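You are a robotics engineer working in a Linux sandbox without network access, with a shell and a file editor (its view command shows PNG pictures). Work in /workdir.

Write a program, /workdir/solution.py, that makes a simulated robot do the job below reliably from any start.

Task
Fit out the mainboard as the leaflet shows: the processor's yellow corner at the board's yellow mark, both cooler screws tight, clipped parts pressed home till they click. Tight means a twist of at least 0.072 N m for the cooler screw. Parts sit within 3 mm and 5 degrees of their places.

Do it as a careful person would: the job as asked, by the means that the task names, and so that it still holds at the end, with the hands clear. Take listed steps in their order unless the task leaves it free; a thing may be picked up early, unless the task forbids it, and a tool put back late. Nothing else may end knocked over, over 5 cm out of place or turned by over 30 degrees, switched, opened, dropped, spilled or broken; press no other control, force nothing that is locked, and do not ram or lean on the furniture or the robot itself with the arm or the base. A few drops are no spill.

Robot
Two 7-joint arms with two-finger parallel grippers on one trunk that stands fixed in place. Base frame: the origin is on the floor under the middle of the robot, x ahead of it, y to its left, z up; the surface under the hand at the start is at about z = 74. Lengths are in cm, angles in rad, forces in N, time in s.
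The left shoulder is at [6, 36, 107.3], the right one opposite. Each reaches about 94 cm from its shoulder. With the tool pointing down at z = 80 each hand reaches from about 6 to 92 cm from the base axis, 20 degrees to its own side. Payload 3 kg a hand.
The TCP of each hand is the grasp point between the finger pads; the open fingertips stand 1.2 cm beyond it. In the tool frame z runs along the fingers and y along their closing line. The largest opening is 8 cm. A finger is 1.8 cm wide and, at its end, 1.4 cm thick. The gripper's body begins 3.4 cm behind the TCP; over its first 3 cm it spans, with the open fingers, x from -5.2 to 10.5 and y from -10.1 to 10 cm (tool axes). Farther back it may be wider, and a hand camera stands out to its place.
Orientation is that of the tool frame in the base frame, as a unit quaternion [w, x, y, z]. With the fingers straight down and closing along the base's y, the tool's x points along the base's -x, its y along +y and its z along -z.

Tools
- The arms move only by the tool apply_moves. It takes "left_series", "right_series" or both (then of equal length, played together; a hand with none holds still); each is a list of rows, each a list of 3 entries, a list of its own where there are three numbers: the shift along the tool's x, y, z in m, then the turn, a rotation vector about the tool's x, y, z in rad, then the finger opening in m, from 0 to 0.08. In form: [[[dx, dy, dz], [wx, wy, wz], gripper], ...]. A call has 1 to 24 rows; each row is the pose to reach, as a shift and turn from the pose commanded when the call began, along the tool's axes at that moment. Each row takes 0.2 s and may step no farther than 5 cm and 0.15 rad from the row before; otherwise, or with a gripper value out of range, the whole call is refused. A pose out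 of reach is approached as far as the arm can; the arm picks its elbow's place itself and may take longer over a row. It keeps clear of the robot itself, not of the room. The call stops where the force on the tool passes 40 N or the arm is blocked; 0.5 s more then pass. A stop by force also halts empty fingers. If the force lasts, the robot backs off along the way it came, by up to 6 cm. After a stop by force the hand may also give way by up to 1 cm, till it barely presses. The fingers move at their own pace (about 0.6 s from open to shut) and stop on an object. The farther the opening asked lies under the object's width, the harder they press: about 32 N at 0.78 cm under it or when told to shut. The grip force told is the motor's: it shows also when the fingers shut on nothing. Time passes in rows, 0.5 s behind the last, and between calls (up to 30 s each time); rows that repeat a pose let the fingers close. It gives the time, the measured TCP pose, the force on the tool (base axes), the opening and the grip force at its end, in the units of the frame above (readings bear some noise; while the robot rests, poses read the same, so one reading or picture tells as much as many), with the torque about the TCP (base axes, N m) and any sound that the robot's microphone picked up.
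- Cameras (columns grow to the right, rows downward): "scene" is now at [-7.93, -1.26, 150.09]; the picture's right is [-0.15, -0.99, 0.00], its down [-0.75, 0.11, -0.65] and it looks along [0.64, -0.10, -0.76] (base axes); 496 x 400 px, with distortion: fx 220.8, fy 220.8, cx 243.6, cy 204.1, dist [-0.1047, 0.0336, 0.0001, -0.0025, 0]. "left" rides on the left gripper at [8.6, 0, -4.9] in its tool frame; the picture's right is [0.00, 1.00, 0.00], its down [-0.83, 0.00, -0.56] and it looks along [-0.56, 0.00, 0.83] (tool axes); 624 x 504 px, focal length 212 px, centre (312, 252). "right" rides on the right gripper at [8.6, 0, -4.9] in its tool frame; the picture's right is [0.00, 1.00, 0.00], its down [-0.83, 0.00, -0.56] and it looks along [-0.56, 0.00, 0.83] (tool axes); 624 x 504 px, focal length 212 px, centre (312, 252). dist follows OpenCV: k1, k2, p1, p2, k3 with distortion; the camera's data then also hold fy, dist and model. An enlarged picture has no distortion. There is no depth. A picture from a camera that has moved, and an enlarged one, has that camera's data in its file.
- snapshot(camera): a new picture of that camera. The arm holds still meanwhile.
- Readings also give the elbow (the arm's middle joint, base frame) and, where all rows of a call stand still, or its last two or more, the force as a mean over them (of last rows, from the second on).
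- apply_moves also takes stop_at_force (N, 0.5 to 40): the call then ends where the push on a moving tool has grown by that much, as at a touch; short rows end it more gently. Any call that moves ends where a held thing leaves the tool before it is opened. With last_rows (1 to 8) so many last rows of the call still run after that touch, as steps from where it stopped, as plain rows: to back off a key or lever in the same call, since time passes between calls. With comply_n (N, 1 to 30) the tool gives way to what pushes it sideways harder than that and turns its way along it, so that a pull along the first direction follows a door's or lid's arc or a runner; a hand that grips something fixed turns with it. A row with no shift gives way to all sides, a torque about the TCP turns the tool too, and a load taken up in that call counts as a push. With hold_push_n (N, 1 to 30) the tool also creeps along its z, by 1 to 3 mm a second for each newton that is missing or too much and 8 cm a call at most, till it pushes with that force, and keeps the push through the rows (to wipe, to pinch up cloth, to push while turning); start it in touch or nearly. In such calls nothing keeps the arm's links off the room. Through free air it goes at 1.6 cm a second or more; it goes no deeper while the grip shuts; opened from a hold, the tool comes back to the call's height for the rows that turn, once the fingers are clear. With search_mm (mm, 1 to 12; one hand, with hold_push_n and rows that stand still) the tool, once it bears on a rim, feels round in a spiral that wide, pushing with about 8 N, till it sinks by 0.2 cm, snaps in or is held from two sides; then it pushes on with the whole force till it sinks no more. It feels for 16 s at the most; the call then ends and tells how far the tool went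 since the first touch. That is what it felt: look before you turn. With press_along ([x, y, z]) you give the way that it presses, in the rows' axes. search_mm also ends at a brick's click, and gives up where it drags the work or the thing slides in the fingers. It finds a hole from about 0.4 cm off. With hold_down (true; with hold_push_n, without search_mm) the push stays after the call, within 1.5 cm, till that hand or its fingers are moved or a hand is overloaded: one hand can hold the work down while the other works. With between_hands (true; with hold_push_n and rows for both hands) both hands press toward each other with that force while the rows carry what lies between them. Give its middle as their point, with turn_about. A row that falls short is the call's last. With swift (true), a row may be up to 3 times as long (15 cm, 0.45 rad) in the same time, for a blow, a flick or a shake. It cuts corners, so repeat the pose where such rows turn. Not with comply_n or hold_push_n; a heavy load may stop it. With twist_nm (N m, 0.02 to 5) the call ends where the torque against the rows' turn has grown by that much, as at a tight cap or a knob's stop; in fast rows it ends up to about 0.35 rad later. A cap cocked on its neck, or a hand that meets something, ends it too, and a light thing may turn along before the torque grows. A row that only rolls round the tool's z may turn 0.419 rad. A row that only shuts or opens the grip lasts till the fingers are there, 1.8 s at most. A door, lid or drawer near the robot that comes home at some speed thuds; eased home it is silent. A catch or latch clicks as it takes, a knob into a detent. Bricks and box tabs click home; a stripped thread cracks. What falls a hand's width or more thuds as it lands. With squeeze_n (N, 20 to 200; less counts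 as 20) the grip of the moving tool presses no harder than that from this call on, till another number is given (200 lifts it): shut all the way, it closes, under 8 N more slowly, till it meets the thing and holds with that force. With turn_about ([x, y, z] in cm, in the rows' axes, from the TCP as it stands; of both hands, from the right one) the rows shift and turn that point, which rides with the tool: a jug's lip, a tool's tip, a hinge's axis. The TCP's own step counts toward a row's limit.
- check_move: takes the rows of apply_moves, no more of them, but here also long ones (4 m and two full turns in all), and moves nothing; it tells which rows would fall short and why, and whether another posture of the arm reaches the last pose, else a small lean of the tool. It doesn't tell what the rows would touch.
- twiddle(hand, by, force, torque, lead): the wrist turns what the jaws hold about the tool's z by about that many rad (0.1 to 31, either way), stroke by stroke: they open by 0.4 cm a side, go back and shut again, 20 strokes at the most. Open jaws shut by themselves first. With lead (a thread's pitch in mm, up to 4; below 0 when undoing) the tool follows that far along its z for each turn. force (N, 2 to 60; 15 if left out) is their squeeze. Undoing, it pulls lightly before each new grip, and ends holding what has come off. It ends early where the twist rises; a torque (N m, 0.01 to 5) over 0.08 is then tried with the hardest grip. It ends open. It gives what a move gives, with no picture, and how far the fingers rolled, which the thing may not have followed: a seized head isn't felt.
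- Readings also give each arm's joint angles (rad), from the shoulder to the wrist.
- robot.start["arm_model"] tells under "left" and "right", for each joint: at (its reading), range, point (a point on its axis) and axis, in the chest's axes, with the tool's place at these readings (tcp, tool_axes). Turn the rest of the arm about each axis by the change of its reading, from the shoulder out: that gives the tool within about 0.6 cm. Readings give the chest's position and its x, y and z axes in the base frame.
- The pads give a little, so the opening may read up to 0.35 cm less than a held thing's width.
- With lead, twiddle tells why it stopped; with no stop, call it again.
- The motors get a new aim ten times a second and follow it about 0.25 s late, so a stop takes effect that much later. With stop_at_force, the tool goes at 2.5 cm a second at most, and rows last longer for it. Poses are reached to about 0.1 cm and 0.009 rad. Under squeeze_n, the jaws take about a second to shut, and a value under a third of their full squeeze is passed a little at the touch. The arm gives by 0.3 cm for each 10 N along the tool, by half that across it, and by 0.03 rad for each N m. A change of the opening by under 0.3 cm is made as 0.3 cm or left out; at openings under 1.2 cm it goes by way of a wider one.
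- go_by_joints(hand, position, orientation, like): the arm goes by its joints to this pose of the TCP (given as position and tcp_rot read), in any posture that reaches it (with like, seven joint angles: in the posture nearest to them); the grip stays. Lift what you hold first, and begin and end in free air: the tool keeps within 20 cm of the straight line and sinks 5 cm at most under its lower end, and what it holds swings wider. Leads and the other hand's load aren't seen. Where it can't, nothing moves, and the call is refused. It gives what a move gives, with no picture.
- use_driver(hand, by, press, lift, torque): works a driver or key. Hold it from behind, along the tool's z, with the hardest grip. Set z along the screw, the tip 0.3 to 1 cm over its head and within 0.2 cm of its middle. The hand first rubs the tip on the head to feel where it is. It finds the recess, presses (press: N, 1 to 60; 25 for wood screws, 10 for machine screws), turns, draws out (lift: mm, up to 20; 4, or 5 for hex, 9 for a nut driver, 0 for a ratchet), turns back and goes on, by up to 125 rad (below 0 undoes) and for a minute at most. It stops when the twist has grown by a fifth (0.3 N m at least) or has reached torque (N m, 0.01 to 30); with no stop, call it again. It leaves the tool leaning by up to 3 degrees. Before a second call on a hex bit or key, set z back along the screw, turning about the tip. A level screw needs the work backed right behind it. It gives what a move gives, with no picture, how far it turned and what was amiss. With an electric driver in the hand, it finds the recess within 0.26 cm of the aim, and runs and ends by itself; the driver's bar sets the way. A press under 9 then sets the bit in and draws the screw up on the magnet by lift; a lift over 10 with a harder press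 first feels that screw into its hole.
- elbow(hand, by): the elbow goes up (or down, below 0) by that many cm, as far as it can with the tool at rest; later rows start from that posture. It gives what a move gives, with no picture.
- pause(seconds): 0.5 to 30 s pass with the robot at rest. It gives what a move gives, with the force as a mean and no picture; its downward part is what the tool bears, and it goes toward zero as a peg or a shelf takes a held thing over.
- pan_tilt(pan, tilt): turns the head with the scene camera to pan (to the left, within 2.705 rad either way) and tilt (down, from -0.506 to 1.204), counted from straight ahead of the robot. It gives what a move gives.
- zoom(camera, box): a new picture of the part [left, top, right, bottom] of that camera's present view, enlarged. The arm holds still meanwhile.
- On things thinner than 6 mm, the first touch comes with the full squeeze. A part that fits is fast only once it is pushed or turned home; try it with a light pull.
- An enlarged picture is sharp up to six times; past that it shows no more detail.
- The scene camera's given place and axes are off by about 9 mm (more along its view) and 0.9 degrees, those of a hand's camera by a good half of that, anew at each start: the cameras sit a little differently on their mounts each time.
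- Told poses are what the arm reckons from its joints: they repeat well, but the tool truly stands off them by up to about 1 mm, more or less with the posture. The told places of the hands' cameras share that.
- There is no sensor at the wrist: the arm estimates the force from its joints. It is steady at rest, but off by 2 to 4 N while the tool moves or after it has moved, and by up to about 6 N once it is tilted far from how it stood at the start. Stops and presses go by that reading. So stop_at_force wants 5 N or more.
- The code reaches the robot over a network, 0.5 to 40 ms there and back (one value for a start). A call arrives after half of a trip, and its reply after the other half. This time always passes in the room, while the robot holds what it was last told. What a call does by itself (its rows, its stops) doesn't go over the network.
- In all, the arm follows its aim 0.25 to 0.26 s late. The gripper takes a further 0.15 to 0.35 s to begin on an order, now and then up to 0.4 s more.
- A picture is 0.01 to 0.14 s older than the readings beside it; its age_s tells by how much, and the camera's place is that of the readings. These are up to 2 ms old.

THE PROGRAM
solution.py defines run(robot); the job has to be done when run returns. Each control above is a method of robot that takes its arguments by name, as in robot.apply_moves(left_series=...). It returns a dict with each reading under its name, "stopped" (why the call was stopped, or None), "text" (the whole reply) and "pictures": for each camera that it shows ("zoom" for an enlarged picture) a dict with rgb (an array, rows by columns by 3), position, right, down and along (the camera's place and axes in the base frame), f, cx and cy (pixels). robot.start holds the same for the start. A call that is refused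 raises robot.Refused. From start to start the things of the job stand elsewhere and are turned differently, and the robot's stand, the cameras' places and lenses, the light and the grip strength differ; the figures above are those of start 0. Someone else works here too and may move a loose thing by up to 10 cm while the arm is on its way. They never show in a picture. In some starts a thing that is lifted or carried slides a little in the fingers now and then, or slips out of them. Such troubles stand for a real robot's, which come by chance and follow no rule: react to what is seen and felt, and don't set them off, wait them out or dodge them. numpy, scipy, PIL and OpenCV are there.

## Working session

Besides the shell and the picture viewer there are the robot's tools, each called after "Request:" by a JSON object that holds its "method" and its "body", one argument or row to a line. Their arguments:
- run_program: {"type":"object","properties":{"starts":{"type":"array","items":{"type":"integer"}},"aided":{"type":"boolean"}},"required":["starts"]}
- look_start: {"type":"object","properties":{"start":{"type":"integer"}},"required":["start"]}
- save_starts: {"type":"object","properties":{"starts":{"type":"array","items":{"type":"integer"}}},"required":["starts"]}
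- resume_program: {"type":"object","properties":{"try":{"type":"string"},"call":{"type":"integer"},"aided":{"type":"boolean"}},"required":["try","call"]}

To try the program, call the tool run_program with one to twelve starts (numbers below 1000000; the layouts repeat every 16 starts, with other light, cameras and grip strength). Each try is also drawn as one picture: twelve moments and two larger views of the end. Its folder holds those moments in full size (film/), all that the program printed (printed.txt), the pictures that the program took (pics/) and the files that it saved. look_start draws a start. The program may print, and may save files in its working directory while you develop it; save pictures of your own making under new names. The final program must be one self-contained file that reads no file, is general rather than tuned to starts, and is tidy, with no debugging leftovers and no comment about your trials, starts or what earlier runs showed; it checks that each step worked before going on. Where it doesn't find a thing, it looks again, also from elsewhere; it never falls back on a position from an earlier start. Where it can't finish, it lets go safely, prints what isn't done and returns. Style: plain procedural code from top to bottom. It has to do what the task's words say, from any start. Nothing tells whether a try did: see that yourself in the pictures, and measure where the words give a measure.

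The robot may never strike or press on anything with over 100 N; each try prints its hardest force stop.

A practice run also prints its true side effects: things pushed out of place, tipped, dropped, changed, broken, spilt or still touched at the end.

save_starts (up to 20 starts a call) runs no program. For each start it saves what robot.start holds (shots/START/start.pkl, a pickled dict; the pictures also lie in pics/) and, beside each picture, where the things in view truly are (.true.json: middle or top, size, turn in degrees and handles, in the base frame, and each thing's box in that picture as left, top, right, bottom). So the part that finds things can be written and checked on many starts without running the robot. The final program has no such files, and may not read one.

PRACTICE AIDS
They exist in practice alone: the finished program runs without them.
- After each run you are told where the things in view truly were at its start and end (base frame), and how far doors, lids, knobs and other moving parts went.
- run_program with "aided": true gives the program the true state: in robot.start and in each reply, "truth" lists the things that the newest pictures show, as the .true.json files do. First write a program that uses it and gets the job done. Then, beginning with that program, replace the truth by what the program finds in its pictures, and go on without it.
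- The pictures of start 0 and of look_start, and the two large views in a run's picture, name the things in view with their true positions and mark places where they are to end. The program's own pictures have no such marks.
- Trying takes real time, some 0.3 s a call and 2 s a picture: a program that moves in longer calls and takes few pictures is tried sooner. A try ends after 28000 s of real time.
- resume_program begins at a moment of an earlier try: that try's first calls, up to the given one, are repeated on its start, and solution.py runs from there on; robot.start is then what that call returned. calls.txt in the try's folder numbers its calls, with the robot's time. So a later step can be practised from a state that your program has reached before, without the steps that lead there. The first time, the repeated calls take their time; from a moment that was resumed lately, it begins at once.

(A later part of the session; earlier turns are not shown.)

```bash
cd /workdir; cut -c1-200 runs/052_start310/debug.txt | sed -n 1,200p | grep -v "^[0-9]*: push" | head -170; cat src/f_locate.py
```

```text
380: RESTORED drive sink 584.5 584.5 [49.95, -6.69, 80.0] [49.96, -6.69, 79.99]
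381: unwind left [ 0.31  0.68  0.47  1.95 -0.5   0.63 -0.55] [ 0.77  0.61  0.    1.97 -0.    0.56 -0.87] [ 0.42  0.64  0.35  1.95 -0.37  0.6  -0.63] [-0.07 0.00 -0.04 | 0.1 0.0 -0.0]
384: inspect chipset sink (38.57 10.44 74.00 y7.6 t0.0) (38.62 10.46 74.00 y7.7 t0.0) 0.9 [1.41]
384: plan chipset sink 0.0 72 2.0
384: pick chipset sink right [-0.16 0.00 2.02 | 0.0 12.0 0.0] 4.4
389: unwind right [-0.03 -0.35  0.5   2.4   0.21  1.18  0.26] [ 0.5  -0.3   0.    2.4   0.04  1.16  0.4 ] [ 0.5  -0.3   0.    2.4   0.04  1.15  0.4 ] [0.03 -0.00 -0.03 | 0.2 -0.2 0.0]
393: hover chipset sink [0.00 0.04 -0.00 | -0.0 0.0 -0.0] 1.0 1.25
396: reach in [-0.02 -0.01 0.03 | 0.1 0.1 0.1]
397: shut 3.48 3.6 r f[0.7,-1.7,0.1] tq[0.14,0.15,-0.02] w3.48 g36 | 
400: TRUE held chipset sink off(tool) [-0.08  0.02 -0.02] in tool [-0.54  0.02  1.31] yaw 8.0 tilt 0 belief (38.62 10.47 77.50 y7.6 t0.1)
400: in hand chipset sink [-0.01 0.02 -0.00 | 0.1 0.1 -0.0] 0.99 3.48
400: seat costs 0.7
400: seat costs 0.7
404: TRUE held chipset sink off(tool) [ 0.03 -0.04  0.06] in tool [-0.44 -0.03  1.38] yaw 86.0 tilt 0 belief (44.06 -17.96 78.05 y85.7 t0.2)
404: dots ('[-0.25 -0.29 0.03 | 0.0 0.0 -0.2]', 27)
404: CHECKPOINT over chipset sink 404 625.7 cpu 6 MB 220
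405: TRUE held chipset sink off(tool) [ 0.03 -0.04  0.06] in tool [-0.44 -0.03  1.38] yaw 86.0 tilt 0 belief (44.06 -17.96 78.05 y85.7 t0.2)
405: in hand chipset sink [0.02 -0.00 -0.01 | -0.0 0.2 0.0] 1.0 3.48
407: over [0.02 -0.00 1.00 | -0.0 0.1 0.4]
408:     apply_moves r f[1.5,-0.5,1.7] tq[0.11,0.29,-0.11] w3.48 g37 | stopped in row 8 (right hand): FORCE
408: lowered [-0.04 -0.02 0.12 | -0.0 0.1 0.4]
411:     apply_moves r f[-1.6,-3.3,21.1] tq[0.08,0.4,-0.04] w3.48 g36 | heard: snap
412: eased r f[2.4,-0.6,0.9] tq[0.12,0.3,-0.06] w3.48 g36 | 
412: seated [-0.06 -0.00 0.01 | -0.1 0.1 0.4]
418: TRUE moved chipset heat sink [43.7, -17.8, 76.4] 86.0 0 first [38.6 10.5 74.6  0.8  0. ]
421: inspect frame (55.13 -9.17 75.60 y-4.1 t0.0) (55.26 -9.19 75.95 y-4.1 t5.6) 0.88 [1.429]
424: inspect frame (55.13 -9.17 75.60 y-4.1 t0.0) (55.26 -9.19 75.92 y-4.1 t5.9) 0.9 [1.502]
424: plan touch frame [-0.397  0.028] 76.91 0.8
426: unwind right [-0.23  0.43  0.67  2.27  0.18  0.45 -1.49] [ 0.46  0.34  0.    2.23  0.66  0.56 -1.82] [-0.04  0.38  0.49  2.26  0.36  0.48 -1.62] [0.01 -0.04 0.03 | 0.1 -0.1 0.1]
434:     apply_moves l f[0.0,0.5,2.1] tq[-0.14,-0.01,0.09] w0.00 g28 | stopped in row 7 (left hand): FORCE
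435: dragged [0.04 -0.04 0.17 | 0.0 0.2 0.1] l f[0.6,-0.2,1.7] tq[-0.15,0.02,0.0] w0.00 g28 | 
441: unwind right [-0.21 -0.18  0.57  2.27  0.12  1.03 -0.12] [ 0.38 -0.15  0.    2.27  0.01  1.03 -0.04] [ 0.36 -0.16  0.02  2.28  0.    1.02 -0.03] [-0.01 0.00 0.08 | 0.3 -0.2 0.1]
447: inspect frame (55.14 -9.13 75.60 y-4.1 t0.0) (55.11 -9.11 75.96 y-3.7 t5.7) 0.88 [1.514]
450: inspect frame (55.14 -9.13 75.60 y-4.1 t0.0) (55.14 -9.11 75.89 y-3.6 t5.8) 0.86 [1.506]
450: plan touch frame [ 0.397 -0.025] 76.88 1.0
452: unwind right [-0.13  0.4   0.58  2.26  0.28  0.46 -1.56] [ 0.47  0.34  0.    2.23  0.66  0.55 -1.82] [ 0.2   0.35  0.26  2.25  0.52  0.51 -1.73] [-0.02 0.01 0.01 | -0.0 -0.0 0.0]
464:     apply_moves l f[-0.5,-1.5,1.8] tq[0.0,0.08,0.1] w0.00 g28 | stopped in row 7 (left hand): FORCE
465: dragged [0.03 0.02 0.26 | 0.0 -0.2 0.0] l f[-0.8,-0.8,1.2] tq[0.01,-0.06,0.14] w0.00 g28 | 
473: TRUE moved socket frame [55.2, -9.2, 76.0] -4.0 0 first [55.3 -9.2 76.2 -0.4  0.6]
476: inspect frame (55.15 -9.14 75.62 y-4.1 t0.0) (55.14 -9.16 75.65 y-4.0 t0.1) 0.96 [1.454]
479: inspect frame (55.15 -9.14 75.62 y-4.1 t0.0) (55.16 -9.16 75.57 y-3.9 t0.5) 0.97 [1.489]
480: unwind right [-0.47  0.54  0.88  2.27 -0.16  0.45 -1.25] [ 0.47  0.34  0.    2.23  0.66  0.55 -1.82] [ 0.04  0.37  0.42  2.26  0.41  0.48 -1.65] [0.06 -0.01 0.03 | 0.1 0.2 0.0]
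486: inspect cooler (72.05 20.03 74.00 y104.4 t0.0) (72.00 20.05 74.00 y104.6 t0.0) 0.9 [1.294]
486: plan cooler 0.0 25 0.7
486: pick cooler left [0.00 0.00 2.50 | -0.0 -0.0 -180.0] 6.6
490: hover cooler [-0.01 -0.01 0.00 | 0.0 -0.0 -0.0] 0.85 2.5
493: reach in [0.01 -0.00 0.03 | -0.2 0.1 0.0]
494: shut 5.79 5.8 l f[-0.8,-0.4,1.2] tq[-0.08,-0.06,0.08] w5.79 g36 | 
497: TRUE held cooler off(tool) [ 0.02  0.02 -0.04] in tool [0.01 0.02 0.64] yaw -76.0 tilt 0 belief (71.99 19.98 77.46 y104.5 t0.2)
497: in hand cooler [-0.01 0.01 -0.01 | 0.1 -0.1 -0.1] 0.86 5.79
497: seat costs 0.5
497: seat costs 0.5
498:     apply_moves l f[-0.6,0.5,0.7] tq[-0.18,-0.01,0.08] w0.00 g28 | stopped in row 6 (left hand): the held thing left the tool; the commanded pose is now the measured one
500: Trying again: the cooler has slipped out of the fingers
514: inspect cooler (81.90 6.91 78.52 y-12.5 t128.4) (81.77 7.01 78.30 y-4.6 t118.1) 0.7 [0.982]
517: inspect cooler (81.90 6.91 78.52 y-12.5 t128.4) (81.49 7.10 77.05 y-13.7 t113.7) 0.64 [0.983]
518: unwind left [-0.15  0.86  0.56  1.51  0.03  0.54 -1.01] [ 0.29  0.77  0.    1.48  0.68  0.65 -1.36] [ 0.18  0.77  0.14  1.48  0.54  0.61 -1.29] [0.01 0.02 -0.02 | -0.1 -0.0 0.0]
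521: inspect cooler (77.26 5.30 76.85 y73.1 t59.0) (77.97 5.58 75.43 y71.9 t62.2) 0.66 [0.926]
524: inspect cooler (77.26 5.30 76.85 y73.1 t59.0) (77.43 5.33 76.82 y73.6 t58.2) 0.46 [0.637]
527: inspect cooler (76.80 7.27 78.34 y101.5 t70.6) (76.85 7.21 78.26 y101.7 t70.7) 0.45 [0.709]
531: inspect cooler (76.80 7.27 78.34 y101.5 t70.6) (77.89 7.26 77.49 y84.9 t76.9) 0.5 [0.832]
535: inspect cooler (80.28 5.40 78.89 y-38.5 t126.6) (80.31 6.30 79.01 y-25.0 t118.0) 0.76 [1.075]
538: inspect cooler (80.28 5.40 78.89 y-38.5 t126.6) (80.36 5.30 78.83 y-39.0 t127.2) 0.56 [0.601]
564: inspect cooler (42.03 -40.18 80.75 y-96.6 t106.0) (42.04 -40.18 80.62 y-97.3 t104.6) 0.29 [0.718]
568: inspect cooler (42.03 -40.18 80.75 y-96.6 t106.0) (43.32 -38.63 80.42 y-84.7 t105.7) 0.36 [0.749]
571: inspect cooler (41.91 -7.74 79.65 y-83.4 t104.2) (42.39 -8.44 78.42 y-83.1 t100.3) 0.45 [0.738]
572: unwind right [-0.    0.06  0.7   2.49 -0.08  0.61  0.06] [ 0.7   0.05  0.    2.49 -0.01  0.61  0.01] [ 0.61  0.05  0.09  2.49 -0.01  0.61  0.02] [0.02 0.03 0.05 | 0.1 0.1 -0.0]
575: inspect cooler (41.91 -7.74 79.65 y-83.4 t104.2) (42.42 -9.08 78.00 y-81.4 t100.3) 0.32 [0.489]
579: inspect cooler (38.64 -9.14 78.34 y90.1 t76.6) (38.95 -8.90 77.49 y85.6 t80.2) 0.5 [0.671]
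582: inspect cooler (38.64 -9.14 78.34 y90.1 t76.6) (39.38 -8.31 77.04 y87.9 t80.2) 0.29 [0.496]
585: unwind left [ 0.23 -0.34 -0.56  2.41 -0.21  1.03 -0.2 ] [-0.37 -0.29  0.    2.41  0.    1.01 -0.36] [-0.35 -0.28 -0.02  2.41 -0.    1.01 -0.36] [0.00 0.03 0.01 | 0.1 -0.2 -0.2]
589: inspect cooler (79.84 7.76 76.91 y132.0 t35.9) (79.92 7.70 76.83 y131.9 t35.9) 0.5 [0.718]
592: inspect cooler (79.84 7.76 76.91 y132.0 t35.9) (79.61 6.49 75.82 y125.4 t47.1) 0.55 [0.786]
593: unwind left [-0.26  0.91  0.7   1.5  -0.17  0.57 -0.89] [ 0.29  0.76  0.    1.47  0.67  0.66 -1.35] [ 0.08  0.78  0.27  1.49  0.4   0.6  -1.21] [-0.04 0.01 -0.09 | 0.1 -0.3 0.1]
597: inspect cooler (104.39 41.41 74.00 y-173.4 t0.0) (101.76 41.82 74.00 y-176.6 t0.0) 0.23 [0.342]
597: Trying again: the cooler is not to be seen
614: inspect cooler (75.65 -3.66 76.14 y80.0 t54.7) (75.35 -4.90 76.67 y80.1 t65.7) 0.6 [0.95]
618: inspect cooler (75.65 -3.66 76.14 y80.0 t54.7) (77.12 -3.13 75.70 y61.6 t76.5) 0.36 [0.816]
619: unwind right [ 0.06  1.04  0.63  1.03 -0.3   1.2  -1.55] [ 0.41  0.95  0.    1.03  0.28  1.2  -1.77] [ 0.26  0.96  0.26  1.04  0.05  1.18 -1.69] [0.00 -0.04 0.02 | 0.2 0.0 0.1]
622: unwind left [ 0.35 -0.36 -0.68  2.4  -0.26  1.05 -0.16] [-0.36 -0.28  0.    2.4  -0.    1.02 -0.36] [-0.34 -0.28 -0.02  2.41 -0.    1.01 -0.36] [0.04 -0.03 0.04 | 0.2 -0.3 0.1]
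626: inspect cooler (76.97 7.86 77.16 y87.6 t65.8) (77.35 7.46 76.74 y84.1 t62.9) 0.61 [0.839]
629: inspect cooler (76.97 7.86 77.16 y87.6 t65.8) (77.56 7.75 76.46 y93.2 t68.5) 0.55 [0.815]
630: unwind left [-0.11  0.86  0.57  1.43 -0.22  0.73 -0.77] [ 0.32  0.77  0.    1.42  0.38  0.75 -1.09] [ 0.13  0.78  0.25  1.43  0.14  0.72 -0.96] [-0.04 0.01 0.04 | 0.1 0.1 -0.1]
633: inspect cooler (79.03 5.32 76.11 y105.1 t54.9) (79.03 5.51 75.56 y102.2 t61.8) 0.58 [0.867]
636: inspect cooler (79.03 5.32 76.11 y105.1 t54.9) (79.95 4.53 74.53 y99.1 t55.5) 0.49 [0.834]
639: inspect cooler (77.59 5.15 76.68 y78.5 t59.3) (77.60 5.67 76.17 y72.2 t62.3) 0.65 [0.917]
642: inspect cooler (77.59 5.15 76.68 y78.5 t59.3) (77.41 5.88 76.76 y75.4 t64.5) 0.51 [0.794]
664: unwind left [ 0.26 -0.17  0.52  2.22  0.09  1.08  0.73] [ 0.8  -0.15  0.    2.22 -0.    1.07  0.81] [ 0.76 -0.15  0.04  2.22  0.01  1.07  0.8 ] [-0.05 -0.03 0.02 | 0.0 -0.0 -0.0]
670: inspect cooler (86.19 -24.22 78.91 y-123.6 t109.9) (86.19 -24.22 78.91 y-123.6 t109.9) 0.0 [0.298]
673: inspect cooler (88.31 -3.68 75.88 y-34.0 t23.6) (88.31 -3.68 75.88 y-34.0 t23.6) 0.0 [0.267]
676: inspect cooler (74.26 -4.00 78.43 y-38.9 t57.5) (74.90 -4.17 79.40 y-67.2 t72.9) 0.49 [0.922]
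679: inspect cooler (74.26 -4.00 78.43 y-38.9 t57.5) (75.68 -4.80 79.64 y-32.5 t71.6) 0.42 [0.84]
683: inspect cooler (86.12 -13.16 78.59 y41.2 t125.8) (86.12 -13.16 78.59 y41.2 t125.8) 0.0 [0.61]
686: unwind left [ 0.37 -0.37 -0.69  2.4  -0.27  1.04 -0.15] [-0.37 -0.28  0.    2.41  0.    1.01 -0.37] [-0.35 -0.28 -0.01  2.41 -0.    1.02 -0.36] [0.00 0.05 -0.01 | 0.2 0.1 -0.0]
690: inspect cooler (103.05 25.20 74.00 y-148.2 t0.0) (103.01 25.24 74.00 y-147.6 t0.0) 0.17 [0.197]
690: Trying again: the cooler is not to be seen
707: inspect cooler (74.42 -5.06 76.35 y-89.9 t62.1) (75.06 -4.84 76.73 y-102.7 t74.2) 0.55 [0.957]
710: inspect cooler (74.42 -5.06 76.35 y-89.9 t62.1) (75.19 -5.91 76.80 y-90.5 t67.0) 0.45 [0.842]
713: inspect cooler (75.53 -4.08 75.97 y74.0 t54.4) (76.24 -5.24 74.67 y79.7 t65.3) 0.57 [1.015]
717: inspect cooler (75.53 -4.08 75.97 y74.0 t54.4) (76.27 -4.59 75.47 y74.5 t77.4) 0.33 [0.788]
718: unwind right [ 0.13  0.98  0.47  1.08 -0.14  1.17 -1.61] [ 0.41  0.93  0.    1.07  0.28  1.18 -1.78] [ 0.22  0.95  0.3   1.08  0.02  1.16 -1.67] [-0.02 -0.00 0.03 | 0.1 0.1 0.2]
724: inspect cooler (81.53 6.32 78.62 y-28.9 t128.1) (81.27 5.48 78.92 y-38.2 t122.0) 0.65 [0.913]
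727: inspect cooler (81.53 6.32 78.62 y-28.9 t128.1) (81.46 6.74 77.06 y-19.3 t115.2) 0.66 [0.947]
728: unwind left [-0.17  0.87  0.59  1.52 -0.01  0.55 -0.98] [ 0.3   0.76  0.    1.48  0.68  0.65 -1.36] [ 0.07  0.78  0.28  1.5   0.4   0.58 -1.21] [0.03 -0.05 0.05 | 0.2 -0.1 -0.3]
734: inspect cooler (75.32 -3.92 76.20 y77.6 t55.4) (75.41 -4.06 78.06 y77.1 t73.8) 0.65 [0.92]
737: inspect cooler (75.32 -3.92 76.20 y77.6 t55.4) (75.38 -5.31 76.67 y78.8 t76.2) 0.52 [0.858]
738: unwind right [ 0.01  0.79  0.48  1.57 -0.35  0.55 -0.2 ] [ 0.41  0.72  0.    1.57  0.24  0.53 -0.54] [ 0.11  0.76  0.35  1.58 -0.18  0.53 -0.3 ] [0.05 -0.01 -0.01 | -0.1 0.2 0.1]
762: inspect cooler (83.85 2.10 77.14 y-178.4 t83.1) (81.86 1.43 76.55 y161.7 t98.4) 0.46 [0.712]
765: inspect cooler (83.85 2.10 77.14 y-178.4 t83.1) (84.02 1.95 77.05 y-178.4 t81.5) 0.27 [0.473]
766: unwind left [-0.01  0.91  0.47  1.44 -0.27  0.4  -0.31] [ 0.37  0.84  0.    1.42  0.46  0.43 -0.74] [ 0.08  0.88  0.36  1.44 -0.09  0.39 -0.42] [-0.04 -0.07 0.05 | 0.2 -0.1 0.0]
770: unwind right [-0.05 -0.41  0.49  2.48  0.22  1.04 -0.22] [ 0.48 -0.36  0.    2.49 -0.    1.01 -0.04] [ 0.47 -0.36  0.01  2.49  0.    1.02 -0.04] [0.02 0.02 0.02 | 0.0 -0.2 0.2]
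773: inspect cooler (38.79 -9.75 78.64 y-84.5 t79.8) (38.99 -9.59 78.53 y-84.1 t77.0) 0.32 [0.434]
776: inspect cooler (38.79 -9.75 78.64 y-84.5 t79.8) (38.81 -9.66 78.66 y-84.2 t80.7) 0.17 [0.354]
782: inspect cooler (76.68 7.58 78.59 y20.4 t57.5) (76.30 8.37 79.91 y4.7 t65.7) 0.61 [0.91]
785: inspect cooler (76.68 7.58 78.59 y20.4 t57.5) (78.66 7.59 78.61 y-2.5 t54.8) 0.5 [0.899]
786: unwind left [-0.2   1.    0.78  1.23 -0.35  1.01 -1.16] [ 0.3   0.83  0.    1.23  0.4   1.02 -1.5 ] [ 0.05  0.87  0.36  1.24  0.07  0.98 -1.36] [-0.03 -0.01 0.04 | 0.0 0.1 0.1]
790: inspect cooler (104.18 46.83 74.00 y-167.2 t0.0) (104.13 46.85 74.00 y-167.5 t0.0) 0.14 [0.212]
793: inspect cooler (103.83 50.00 74.00 y-157.6 t0.0) (101.63 50.14 74.00 y-176.8 t0.0) 0.18 [0.342]
793: Trying again: the cooler is not to be seen
810: inspect cooler (74.00 -4.77 77.02 y94.0 t59.0) (75.74 -4.22 76.87 y93.1 t69.4) 0.57 [0.894]
814: inspect cooler (74.00 -4.77 77.02 y94.0 t59.0) (75.38 -5.98 76.86 y85.9 t78.0) 0.47 [0.778]
815: unwind right [-0.11  0.81  0.6   1.56 -0.23  0.66 -0.75] [ 0.38  0.71  0.    1.55  0.41  0.69 -1.12] [ 0.16  0.72  0.26  1.56  0.15  0.65 -0.97] [-0.02 0.02 0.01 | -0.1 -0.1 0.0]
818: unwind left [ 0.14 -0.31 -0.48  2.4  -0.17  1.03 -0.23] [-0.36 -0.28  0.    2.4   0.    1.02 -0.36] [-0.35 -0.28 -0.01  2.4  -0.01  1.02 -0.35] [-0.06 -0.07 -0.01 | -0.1 0.1 -0.1]
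822: inspect cooler (77.41 8.95 76.68 y85.6 t62.5) (77.39 7.57 76.68 y81.7 t63.4) 0.59 [0.868]
825: inspect cooler (77.41 8.95 76.68 y85.6 t62.5) (77.52 7.27 76.57 y85.6 t65.2) 0.5 [0.855]
826: unwind left [-0.13  0.86  0.57  1.44 -0.22  0.71 -0.77] [ 0.31  0.77  0.    1.43  0.39  0.74 -1.1 ] [ 0.13  0.78  0.23  1.44  0.16  0.7  -0.98] [-0.05 -0.03 0.02 | -0.1 -0.2 0.2]
832: inspect cooler (75.70 -4.98 76.20 y-92.4 t44.4) (74.98 -5.87 77.04 y-96.7 t65.5) 0.64 [0.91]
835: inspect cooler (75.70 -4.98 76.20 y-92.4 t44.4) (74.96 -5.81 77.11 y-95.3 t65.5) 0.57 [0.841]
838: inspect cooler (75.24 -3.41 76.23 y80.2 t58.8) (75.62 -5.42 76.60 y81.1 t74.2) 0.56 [0.952]
841: inspect cooler (75.24 -3.41 76.23 y80.2 t58.8) (75.69 -4.70 75.98 y84.0 t68.5) 0.53 [0.867]
865: unwind right [-0.11  0.31  0.48  1.72 -0.15  1.15  0.44] [ 0.31  0.28  0.    1.72 -0.    1.14  0.34] [ 0.31  0.28 -0.    1.73  0.    1.14  0.33] [0.01 -0.01 -0.02 | 0.2 0.1 -0.2]
868: inspect cooler (74.85 -5.22 76.69 y68.3 t58.4) (75.21 -5.55 77.57 y72.9 t74.0) 0.64 [0.927]
871: inspect cooler (74.85 -5.22 76.69 y68.3 t58.4) (75.40 -5.62 76.84 y76.3 t73.8) 0.48 [0.861]
877: inspect cooler (80.32 6.35 78.85 y-107.8 t104.7) (79.18 6.72 80.02 y-117.2 t116.8) 0.57 [0.685]
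880: inspect cooler (80.32 6.35 78.85 y-107.8 t104.7) (80.17 5.93 78.88 y-117.9 t108.9) 0.54 [0.791]
886: inspect cooler (88.12 -4.72 77.37 y112.5 t41.0) (88.12 -4.72 77.37 y112.5 t41.0) 0.0 [0.447]
892: inspect cooler (103.11 52.93 74.00 y-157.0 t0.0) (101.46 52.33 74.00 y-174.3 t0.0) 0.22 [0.375]
895: inspect cooler (103.55 45.25 74.00 y-168.4 t0.0) (101.55 46.31 74.00 y-176.1 t0.0) 0.23 [0.356]
895: Trying again: the cooler is not to be seen
912: inspect cooler (77.58 -3.42 78.73 y-77.4 t119.1) (78.66 -3.79 78.00 y-86.1 t106.5) 0.49 [0.793]
914: unwind right [ 0.14  0.98  0.5   1.06 -0.31  1.14 -0.28] [ 0.43  0.92  0.    1.06  0.14  1.12 -0.46] [ 0.22  0.95  0.35  1.07 -0.18  1.12 -0.33] [-0.01 0.04 0.04 | -0.1 0.1 -0.0]
917: inspect cooler (77.58 -3.42 78.73 y-77.4 t119.1) (79.13 -6.47 76.75 y-79.1 t106.1) 0.44 [0.817]
918: unwind right [ 0.08  0.95  0.55  1.18 -0.22  1.02 -1.14] [ 0.43  0.87  0.    1.17  0.29  1.03 -1.36] [ 0.19  0.9   0.37  1.18 -0.04  1.   -1.22] [0.19 -0.04 0.02 | 0.1 -0.2 0.4]
924: inspect cooler (77.40 5.77 76.38 y-104.8 t63.2) (77.68 5.64 76.12 y-104.5 t60.2) 0.55 [0.753]
927: inspect cooler (77.40 5.77 76.38 y-104.8 t63.2) (77.64 5.61 76.22 y-105.5 t60.4) 0.51 [0.652]
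928: unwind left [-0.18  0.86  0.62  1.55 -0.04  0.53 -0.96] [ 0.32  0.75  0.    1.51  0.69  0.64 -1.37] [ 0.01  0.79  0.38  1.54  0.29  0.55 -1.16] [0.01 -0.04 0.02 | 0.3 0.1 -0.2]
931: inspect cooler (76.57 7.20 76.65 y93.1 t56.1) (76.86 7.63 77.44 y84.5 t61.9) 0.59 [0.895]
935: inspect cooler (76.57 7.20 76.65 y93.1 t56.1) (77.42 7.21 77.68 y74.7 t66.8) 0.47 [0.749]
939: inspect cooler (79.11 5.96 76.19 y110.6 t45.9) (79.22 5.93 76.07 y110.1 t45.0) 0.49 [0.75]
942: inspect cooler (79.11 5.96 76.19 y110.6 t45.9) (79.55 5.91 75.44 y99.6 t52.4) 0.58 [0.861]
964: unwind left [ 0.28 -0.17  0.5   2.22  0.09  1.07  0.74] [ 0.81 -0.15  0.    2.22 -0.    1.07  0.81] [ 0.76 -0.15  0.04  2.22  0.    1.07  0.8 ] [-0.07 0.00 -0.02 | 0.1 0.1 0.1]
968: unwind right [-0.04 -0.41  0.49  2.48  0.21  1.04 -0.22] [ 0.48 -0.36  0.    2.48 -0.01  1.02 -0.04] [ 0.47 -0.36  0.01  2.48  0.    1.02 -0.05] [0.06 -0.00 0.01 | 0.2 -0.0 0.2]
971: inspect cooler (42.04 -6.84 79.35 y-99.5 t102.6) (42.85 -5.56 77.19 y-94.1 t100.0) 0.36 [0.733]
974: inspect cooler (42.04 -6.84 79.35 y-99.5 t102.6) (42.64 -5.91 78.25 y-95.1 t99.9) 0.24 [0.483]
977: unwind left [ 0.37 -0.37 -0.69  2.4  -0.27  1.04 -0.15] [-0.36 -0.28  0.    2.41 -0.    1.02 -0.37] [-0.35 -0.28 -0.01  2.41 -0.    1.01 -0.36] [-0.06 0.02 0.01 | -0.0 -0.3 0.1]
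981: inspect cooler (83.37 6.68 79.05 y36.9 t115.7) (84.15 6.40 79.68 y49.3 t129.0) 0.81 [0.648]
984: inspect cooler (83.37 6.68 79.05 y36.9 t115.7) (83.50 6.51 78.99 y34.4 t115.6) 0.58 [0.54]
986: unwind left [-0.25  0.17  0.46  1.97  0.07  0.82 -0.33] [ 0.19  0.15  0.    1.96  0.17  0.83 -0.4 ] [ 0.18  0.15  0.01  1.96  0.16  0.83 -0.4 ] [0.01 -0.02 -0.02 | 0.0 0.0 0.1]
991: inspect cooler (85.89 -0.91 77.74 y29.7 t53.3) (84.42 -1.54 79.41 y45.8 t58.6) 0.33 [0.674]
994: inspect cooler (85.89 -0.91 77.74 y29.7 t53.3) (85.67 0.39 79.62 y27.4 t59.2) 0.34 [0.71]
1000: inspect cooler (82.93 1.71 77.52 y179.3 t84.4) (82.87 0.78 78.93 y159.0 t96.6) 0.58 [0.711]
1003: inspect cooler (82.93 1.71 77.52 y179.3 t84.4) (82.14 1.39 75.84 y167.0 t87.8) 0.53 [0.679]
1004: unwind left [ 0.1   0.84  0.33  1.47 -0.05  0.38 -0.44] [ 0.38  0.81  0.    1.46  0.45  0.42 -0.74] [ 0.27  0.82  0.14  1.47  0.26  0.39 -0.63] [-0.03 -0.04 0.02 | 0.1 0.2 0.1]
1008: inspect cooler (103.28 48.04 74.00 y-164.4 t0.0) (103.31 48.00 74.00 y-164.4 t0.0) 0.14 [0.23]
1008: Trying again: the cooler is not to be seen
1022: inspect cooler (76.57 8.72 78.64 y21.4 t62.9) (77.85 7.83 78.41 y-17.6 t75.0) 0.63 [0.974]
1025: inspect cooler (76.57 8.72 78.64 y21.4 t62.9) (77.83 8.00 79.44 y-18.2 t81.6) 0.61 [0.964]
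1029: inspect cooler (76.32 7.49 77.90 y111.5 t54.3) (78.44 6.50 77.30 y100.2 t61.4) 0.5 [0.825]
1033: inspect cooler (76.32 7.49 77.90 y111.5 t54.3) (78.88 7.58 77.14 y96.2 t57.7) 0.51 [0.824]
1037: inspect cooler (77.23 17.05 74.00 y-174.3 t0.0) (77.25 17.23 74.00 y-164.6 t0.0) 0.36 [0.421]


def in_sight(name, view, pose):
    """Whether enough of a thing in this pose would show in the picture to tell."""
    model, eye = model_of(name), camera(view)[:3, 3]
    points = apply(pose, model.edge[visible_edges(model, apply(inverse(pose), eye), model.cores)])
    return covered(points, eye, joined(fingers_in(view), obstacles(name, "holder"))).mean() < 0.65


def clear_match(name):
    """The share of its edges that shows a thing to be where it was fitted."""
    return 0.58 if name in SCREWS + CARDS + ("driver",) else 0.72


def yellow_corner(view, pose, match):
    """The processor's pose, turned so that the yellow corner is at its -x, -y; a poor match if that does not show."""
    image = cv2.GaussianBlur(view.rgb.astype(np.float32), (0, 0), 2) * S.balance[view.hand]
    poses = [pose @ turn("z", 90 * k) for k in range(4)]
    red, green, blue = image[cells(image, project(view, [apply(p, [-1.25, -1.25, 0.44]) for p in poses]))].T
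    yellow = (np.minimum(red, green) - blue) / (red + 10)
    print("yellow", yellow)  #dbg
    return poses[yellow.argmax()], match if yellow.max() > np.sort(yellow)[-2] + 0.15 else min(match, 0.4)


def shows_top(name, view, pose):
    """Whether the picture shows the grey label on the fan's hub, or the seams at the frame's corners."""
    if name == "fan":
        image = cv2.GaussianBlur(view.rgb.astype(np.float32), (0, 0), 3) * S.balance[view.hand]
        red, _, blue = image[cells(image, project(view, apply(pose, [0, 0, 1.4])))]
        print("hub", (red - blue) / (red + 10))  #dbg
        return red - blue < 0.33 * (red + 10)
    across, along = np.meshgrid(np.linspace(2.45, 2.8, 12), np.linspace(2.245, 2.485, 13))
    image, seams = np.log(cv2.GaussianBlur(view.rgb[..., 0].astype(np.float32), (0, 0), 0.6) + 5), np.zeros(2)
    for quarter in range(4):
        for side in (-1, 1):
            points = apply(pose @ turn("z", 90 * quarter), np.dstack([side * across, along, 0 * along + 0.7]))
            profile = cv2.remap(image, np.float32(project(view, points) - 0.5), None, cv2.INTER_LINEAR).mean(1)
            seams[quarter % 2] += (np.minimum(profile[:-6], profile[6:]) - profile[3:-3]).max() / 4
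    print("seams", seams)  #dbg
    return seams.max() > 0.025


def right_side(name, views, pose):
    """The pose of the fan or the frame, whose two sides have one shape, with its top where that shows."""
    sides = [pose, pose @ shift(z=2 * model_of(name).middle[2]) @ turn("x", 180)]
    facing = np.array([[unit(apply(inverse(side), camera(view)[:3, 3]))[2] for side in sides] for view in views])
    view, side = np.unravel_index(facing.argmax(), facing.shape)
    return sides[side if shows_top(name, views[view], sides[side]) else 1 - side]


def put(name, pose):
    """Notes where a thing is. The board takes the parts on it along."""
    if name in SCREWS and abs(pose[2, 2]) < 0.9:
        pose = pose @ turn("z", np.degrees(np.arctan2(-pose[2, 1], -pose[2, 0])))  # its x points down
    S.things[name] = pose
    if name == "board":
        S.things.update({part: pose @ seat for part, seat in S.seats.items()})


def levelled(pose):
    return flat(*pose[:3, 3], heading(pose))


def inspect(name, pose, level=True):
    """Looks from close by whether the thing is near this pose. Gives the pose that fits best and its match.

    If the thing is thought to rest level, one picture may do.
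    """
    model = model_of(name)
    target, views, found, match = apply(pose, model.middle), [], pose, 0
    if name == "board":
        match = match_dots(look_at(target, 20, 9), pose, 2.5)
        return (levelled(match[0]), 1) if match else (pose, 0)
    for around, lean, freedom in ((0, 0, LEVEL if level else FREE), (-70, 20, FREE)):
        try:
            views.append(look_at(target, 11 + model.radius, 1.2 * model.radius + 2, around, lean,
                                 name=name if name in SCREWS else None))
        except NoWay:
            break
        guess = pose
        if name in SCREWS and not level:
            guess = search_fallen(name, [open_round(name, view, target) for view in views], target, 1, found)[0]
        elif name in SCREWS and pose[2, 2] < 0.9:
            guess = [*search(name, blanked(views, known(name)), target, 2.5)[0], pose][0]
        found, match = fit(name, views, guess, 0.1 if name in SCREWS else 0.4, freedom)
        keep(name, views[-1], pose=found)  #dbg
        print("inspect", name, show(pose), show(found), round(match, 2), likeness(name, views, found[None], 0.05))  #dbg
        if name in SCREWS + CARDS:
            ends = np.array([found, found @ turn("z", 180)][:1 + name.startswith("memory")])  # told by its orange end
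            scores = likeness(name, views, ends, 0.05)
            found, match = ends[scores.argmax()], min(match, scores.max() + 0.05 * (name in CARDS))
        if name == "processor" and found[2, 2] > 0.3:
            found, match = yellow_corner(views[-1], found, match)
        may_lean = not level or name == "video card" or name in CARDS and S.tried.get(name)
        if match < 0.25 or match > clear_match(name) and not may_lean:
            break
    if name in ("fan", "frame") and name in S.lost and views:
        found = right_side(name, views, found)
    return found, match - (0 if level else misfit(name, found[None], relief(name))[0])


def candidates(name, views, near, radius):
    """The poses near a point at which the views suggest the thing to rest as usual, the likeliest first."""
    if name not in SCREWS:
        carriers = {"processor": "rest", "driver": "stand"}.get(name, "holder" if name in CARDS else None)
        poses, scores = search(name, blanked(views, known(name, carriers)), near, radius, count=128)
        return list(poses[scores > 0.55])
    lying = [shift(*place[:2]) @ shift(-0.65) @ POSTURES["screw"][0] for place in specks(views)]
    standing = [S.things["block"] @ shift(x, 0, 0.8) for x in (-1.8, 1.8)]
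    return [pose for pose in lying[:3] + standing + lying[3:10] if np.linalg.norm(pose[:2, 3] - near[:2]) < radius]


def near_seats(name, near, radius):
    """The poses near a point in which the part would lie if it had fallen onto a seat for its kind."""
    seats = [S.things["board"] @ PARTS[other].seats[0] for other in PARTS if other[:-1] == name[:-1]]
    return [raised(seat, 0.2 * PARTS[name].clips) for seat in seats if np.linalg.norm(seat[:2, 3] - near[:2]) < radius]


def is_other(name, pose):
    """Whether this is where the other thing of the same kind is."""
    return any(np.linalg.norm(apply(pose, model_of(name).middle) - middle_of(other)) < 1.2
               for other in known(name) if other[:-1] == name[:-1])


def rejections(name, pose):
    """How often a close look has failed to show the thing at this place and with this side up."""
    middle = model_of(name).middle
    return sum(np.linalg.norm(apply(pose - old, middle)) < 1 and np.abs(pose - old)[2, :3].max() < 0.4
               for other, old in S.rejected if other == name)


def look_for(name, views, near, radius, last):
    """Inspects the places that the views suggest. Gives the best pose and its match."""
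    poses, best = candidates(name, views, near, radius), (None, 0)
    usual, scores = len(poses), 2 - 0.01 * np.arange(len(poses))
    if last is not None and name != "board":
        poses += near_seats(name, near, radius)
        usual = len(poses)
        poses += list(search_fallen(name, views, near, radius, last)[:6])
        scores = likeness(name, views, np.array(poses), 0.04 * model_of(name).radius)
        scores[:usual] += 0.1 if name in S.tried and name not in SCREWS else 0.3
    left = [k for k, pose in enumerate(poses) if (k < usual or scores[k] > 0.25) and not is_other(name, pose)]
    for _ in range(min(len(left), 8 if name in SCREWS else 5)):
        k = max(left, key=lambda k: scores[k] - 0.15 * rejections(name, poses[k]))
        left.remove(k)
        S.things[name] = poses[k]
        found, match = inspect(name, poses[k], k < usual)
        del S.things[name]
        if match > best[1] and not is_other(name, found):
            best = found, match
        if best[1] > max(clear_match(name), 0.68):
            break
        S.rejected.append((name, poses[k]))
    return best


def look_round(point, radius):
    """Views from up to three sides of all that lies round a point."""
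    views, turned = [], S.random.uniform(-20, 20)
    for around, lean in ((0, 0), (-70, 20), (-40, -20)):
        try:
            views.append(look_at(point, 16 + radius, radius, turned + around, lean))
            keep("wide", views[-1])  #dbg
        except NoWay:
            continue
    return views


def board_changes():
    """New views of the board, with all wiped out that looks as it did before the screws were fetched."""
    views = []
    for old in S.before:
        travel(old.hand, old.tool)
        view = photograph(old.hand, middle_of("board") + [0, 0, 2], 14)
        view.open = changed(old, view)
        keep("changes", view, old=_plain(old))  #dbg
        views.append(view)
    return views


def rests_as_usual(name):
    """Whether the thing is thought to rest as it would if it had not fallen."""
    pose = S.things[name]
    if name in SCREWS:
        return pose[2, 2] > 0.98 or abs(pose[2, 2] - 0.26) < 0.1 and pose[2, 3] < TABLE + 0.3
    return pose[2, 2] > 0.999 or name in CARDS and name not in S.tried


def locate(name):
    """Measures where a thing is. If it is not where it was, looks round that place and then everywhere."""
    if name in S.things:
        pose, match = inspect(name, S.things[name], rests_as_usual(name))
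        if match > clear_match(name):
            return put(name, pose)
        S.lost[name] = S.things.pop(name)
        S.rejected.append((name, S.lost[name]))
        renew_stock()
    last, size = S.lost.get(name), model_of(name).radius
    near = middle_of("block") if last is None else np.append(apply(last, model_of(name).middle)[:2], TABLE + 1)
    wiped = ["board", *S.seats] if name in SCREWS else []  # there, much looks like a screw
    searches = [(30, board_changes)] * (name in SCREWS)
    searches += [(10 + size, lambda: blanked(look_round(near, 10 + size), wiped))]
    for radius, look in searches * (last is not None) + [(100, lambda: blanked(renew_stock(), wiped))]:
        pose, match = look_for(name, look(), near, radius, last)
        if match > 0.85 * clear_match(name):
            S.lost.pop(name, None)
            return put(name, pose)
    raise Trouble(f"the {name} is not to be seen")


def prepare():
    """Finds all things, and how the cameras sit on the hands."""
    S.things = {}
    views = survey()
    balance_white(views)
    S.table_edge = table_edge(views)
    boards = search("board", blanked(views, []))[0]
    if not len(boards):
        raise Trouble("the board is not to be seen")
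    S.things["board"] = boards[0]
    take_stock(views)
    S.things = {"board": find_board_and_mounts(S.things["board"])}
    take_stock(views)
    checkpoint("stock")  #dbg
    for pose in candidates(SCREWS[0], views, middle_of("block"), 35):
        missing = [name for name in SCREWS if name not in S.things]
        if missing and not is_other(missing[0], pose):
            pose, match = inspect(missing[0], pose)
            if match > clear_match(missing[0]) and not is_other(missing[0], pose):
                put(missing[0], pose)
```

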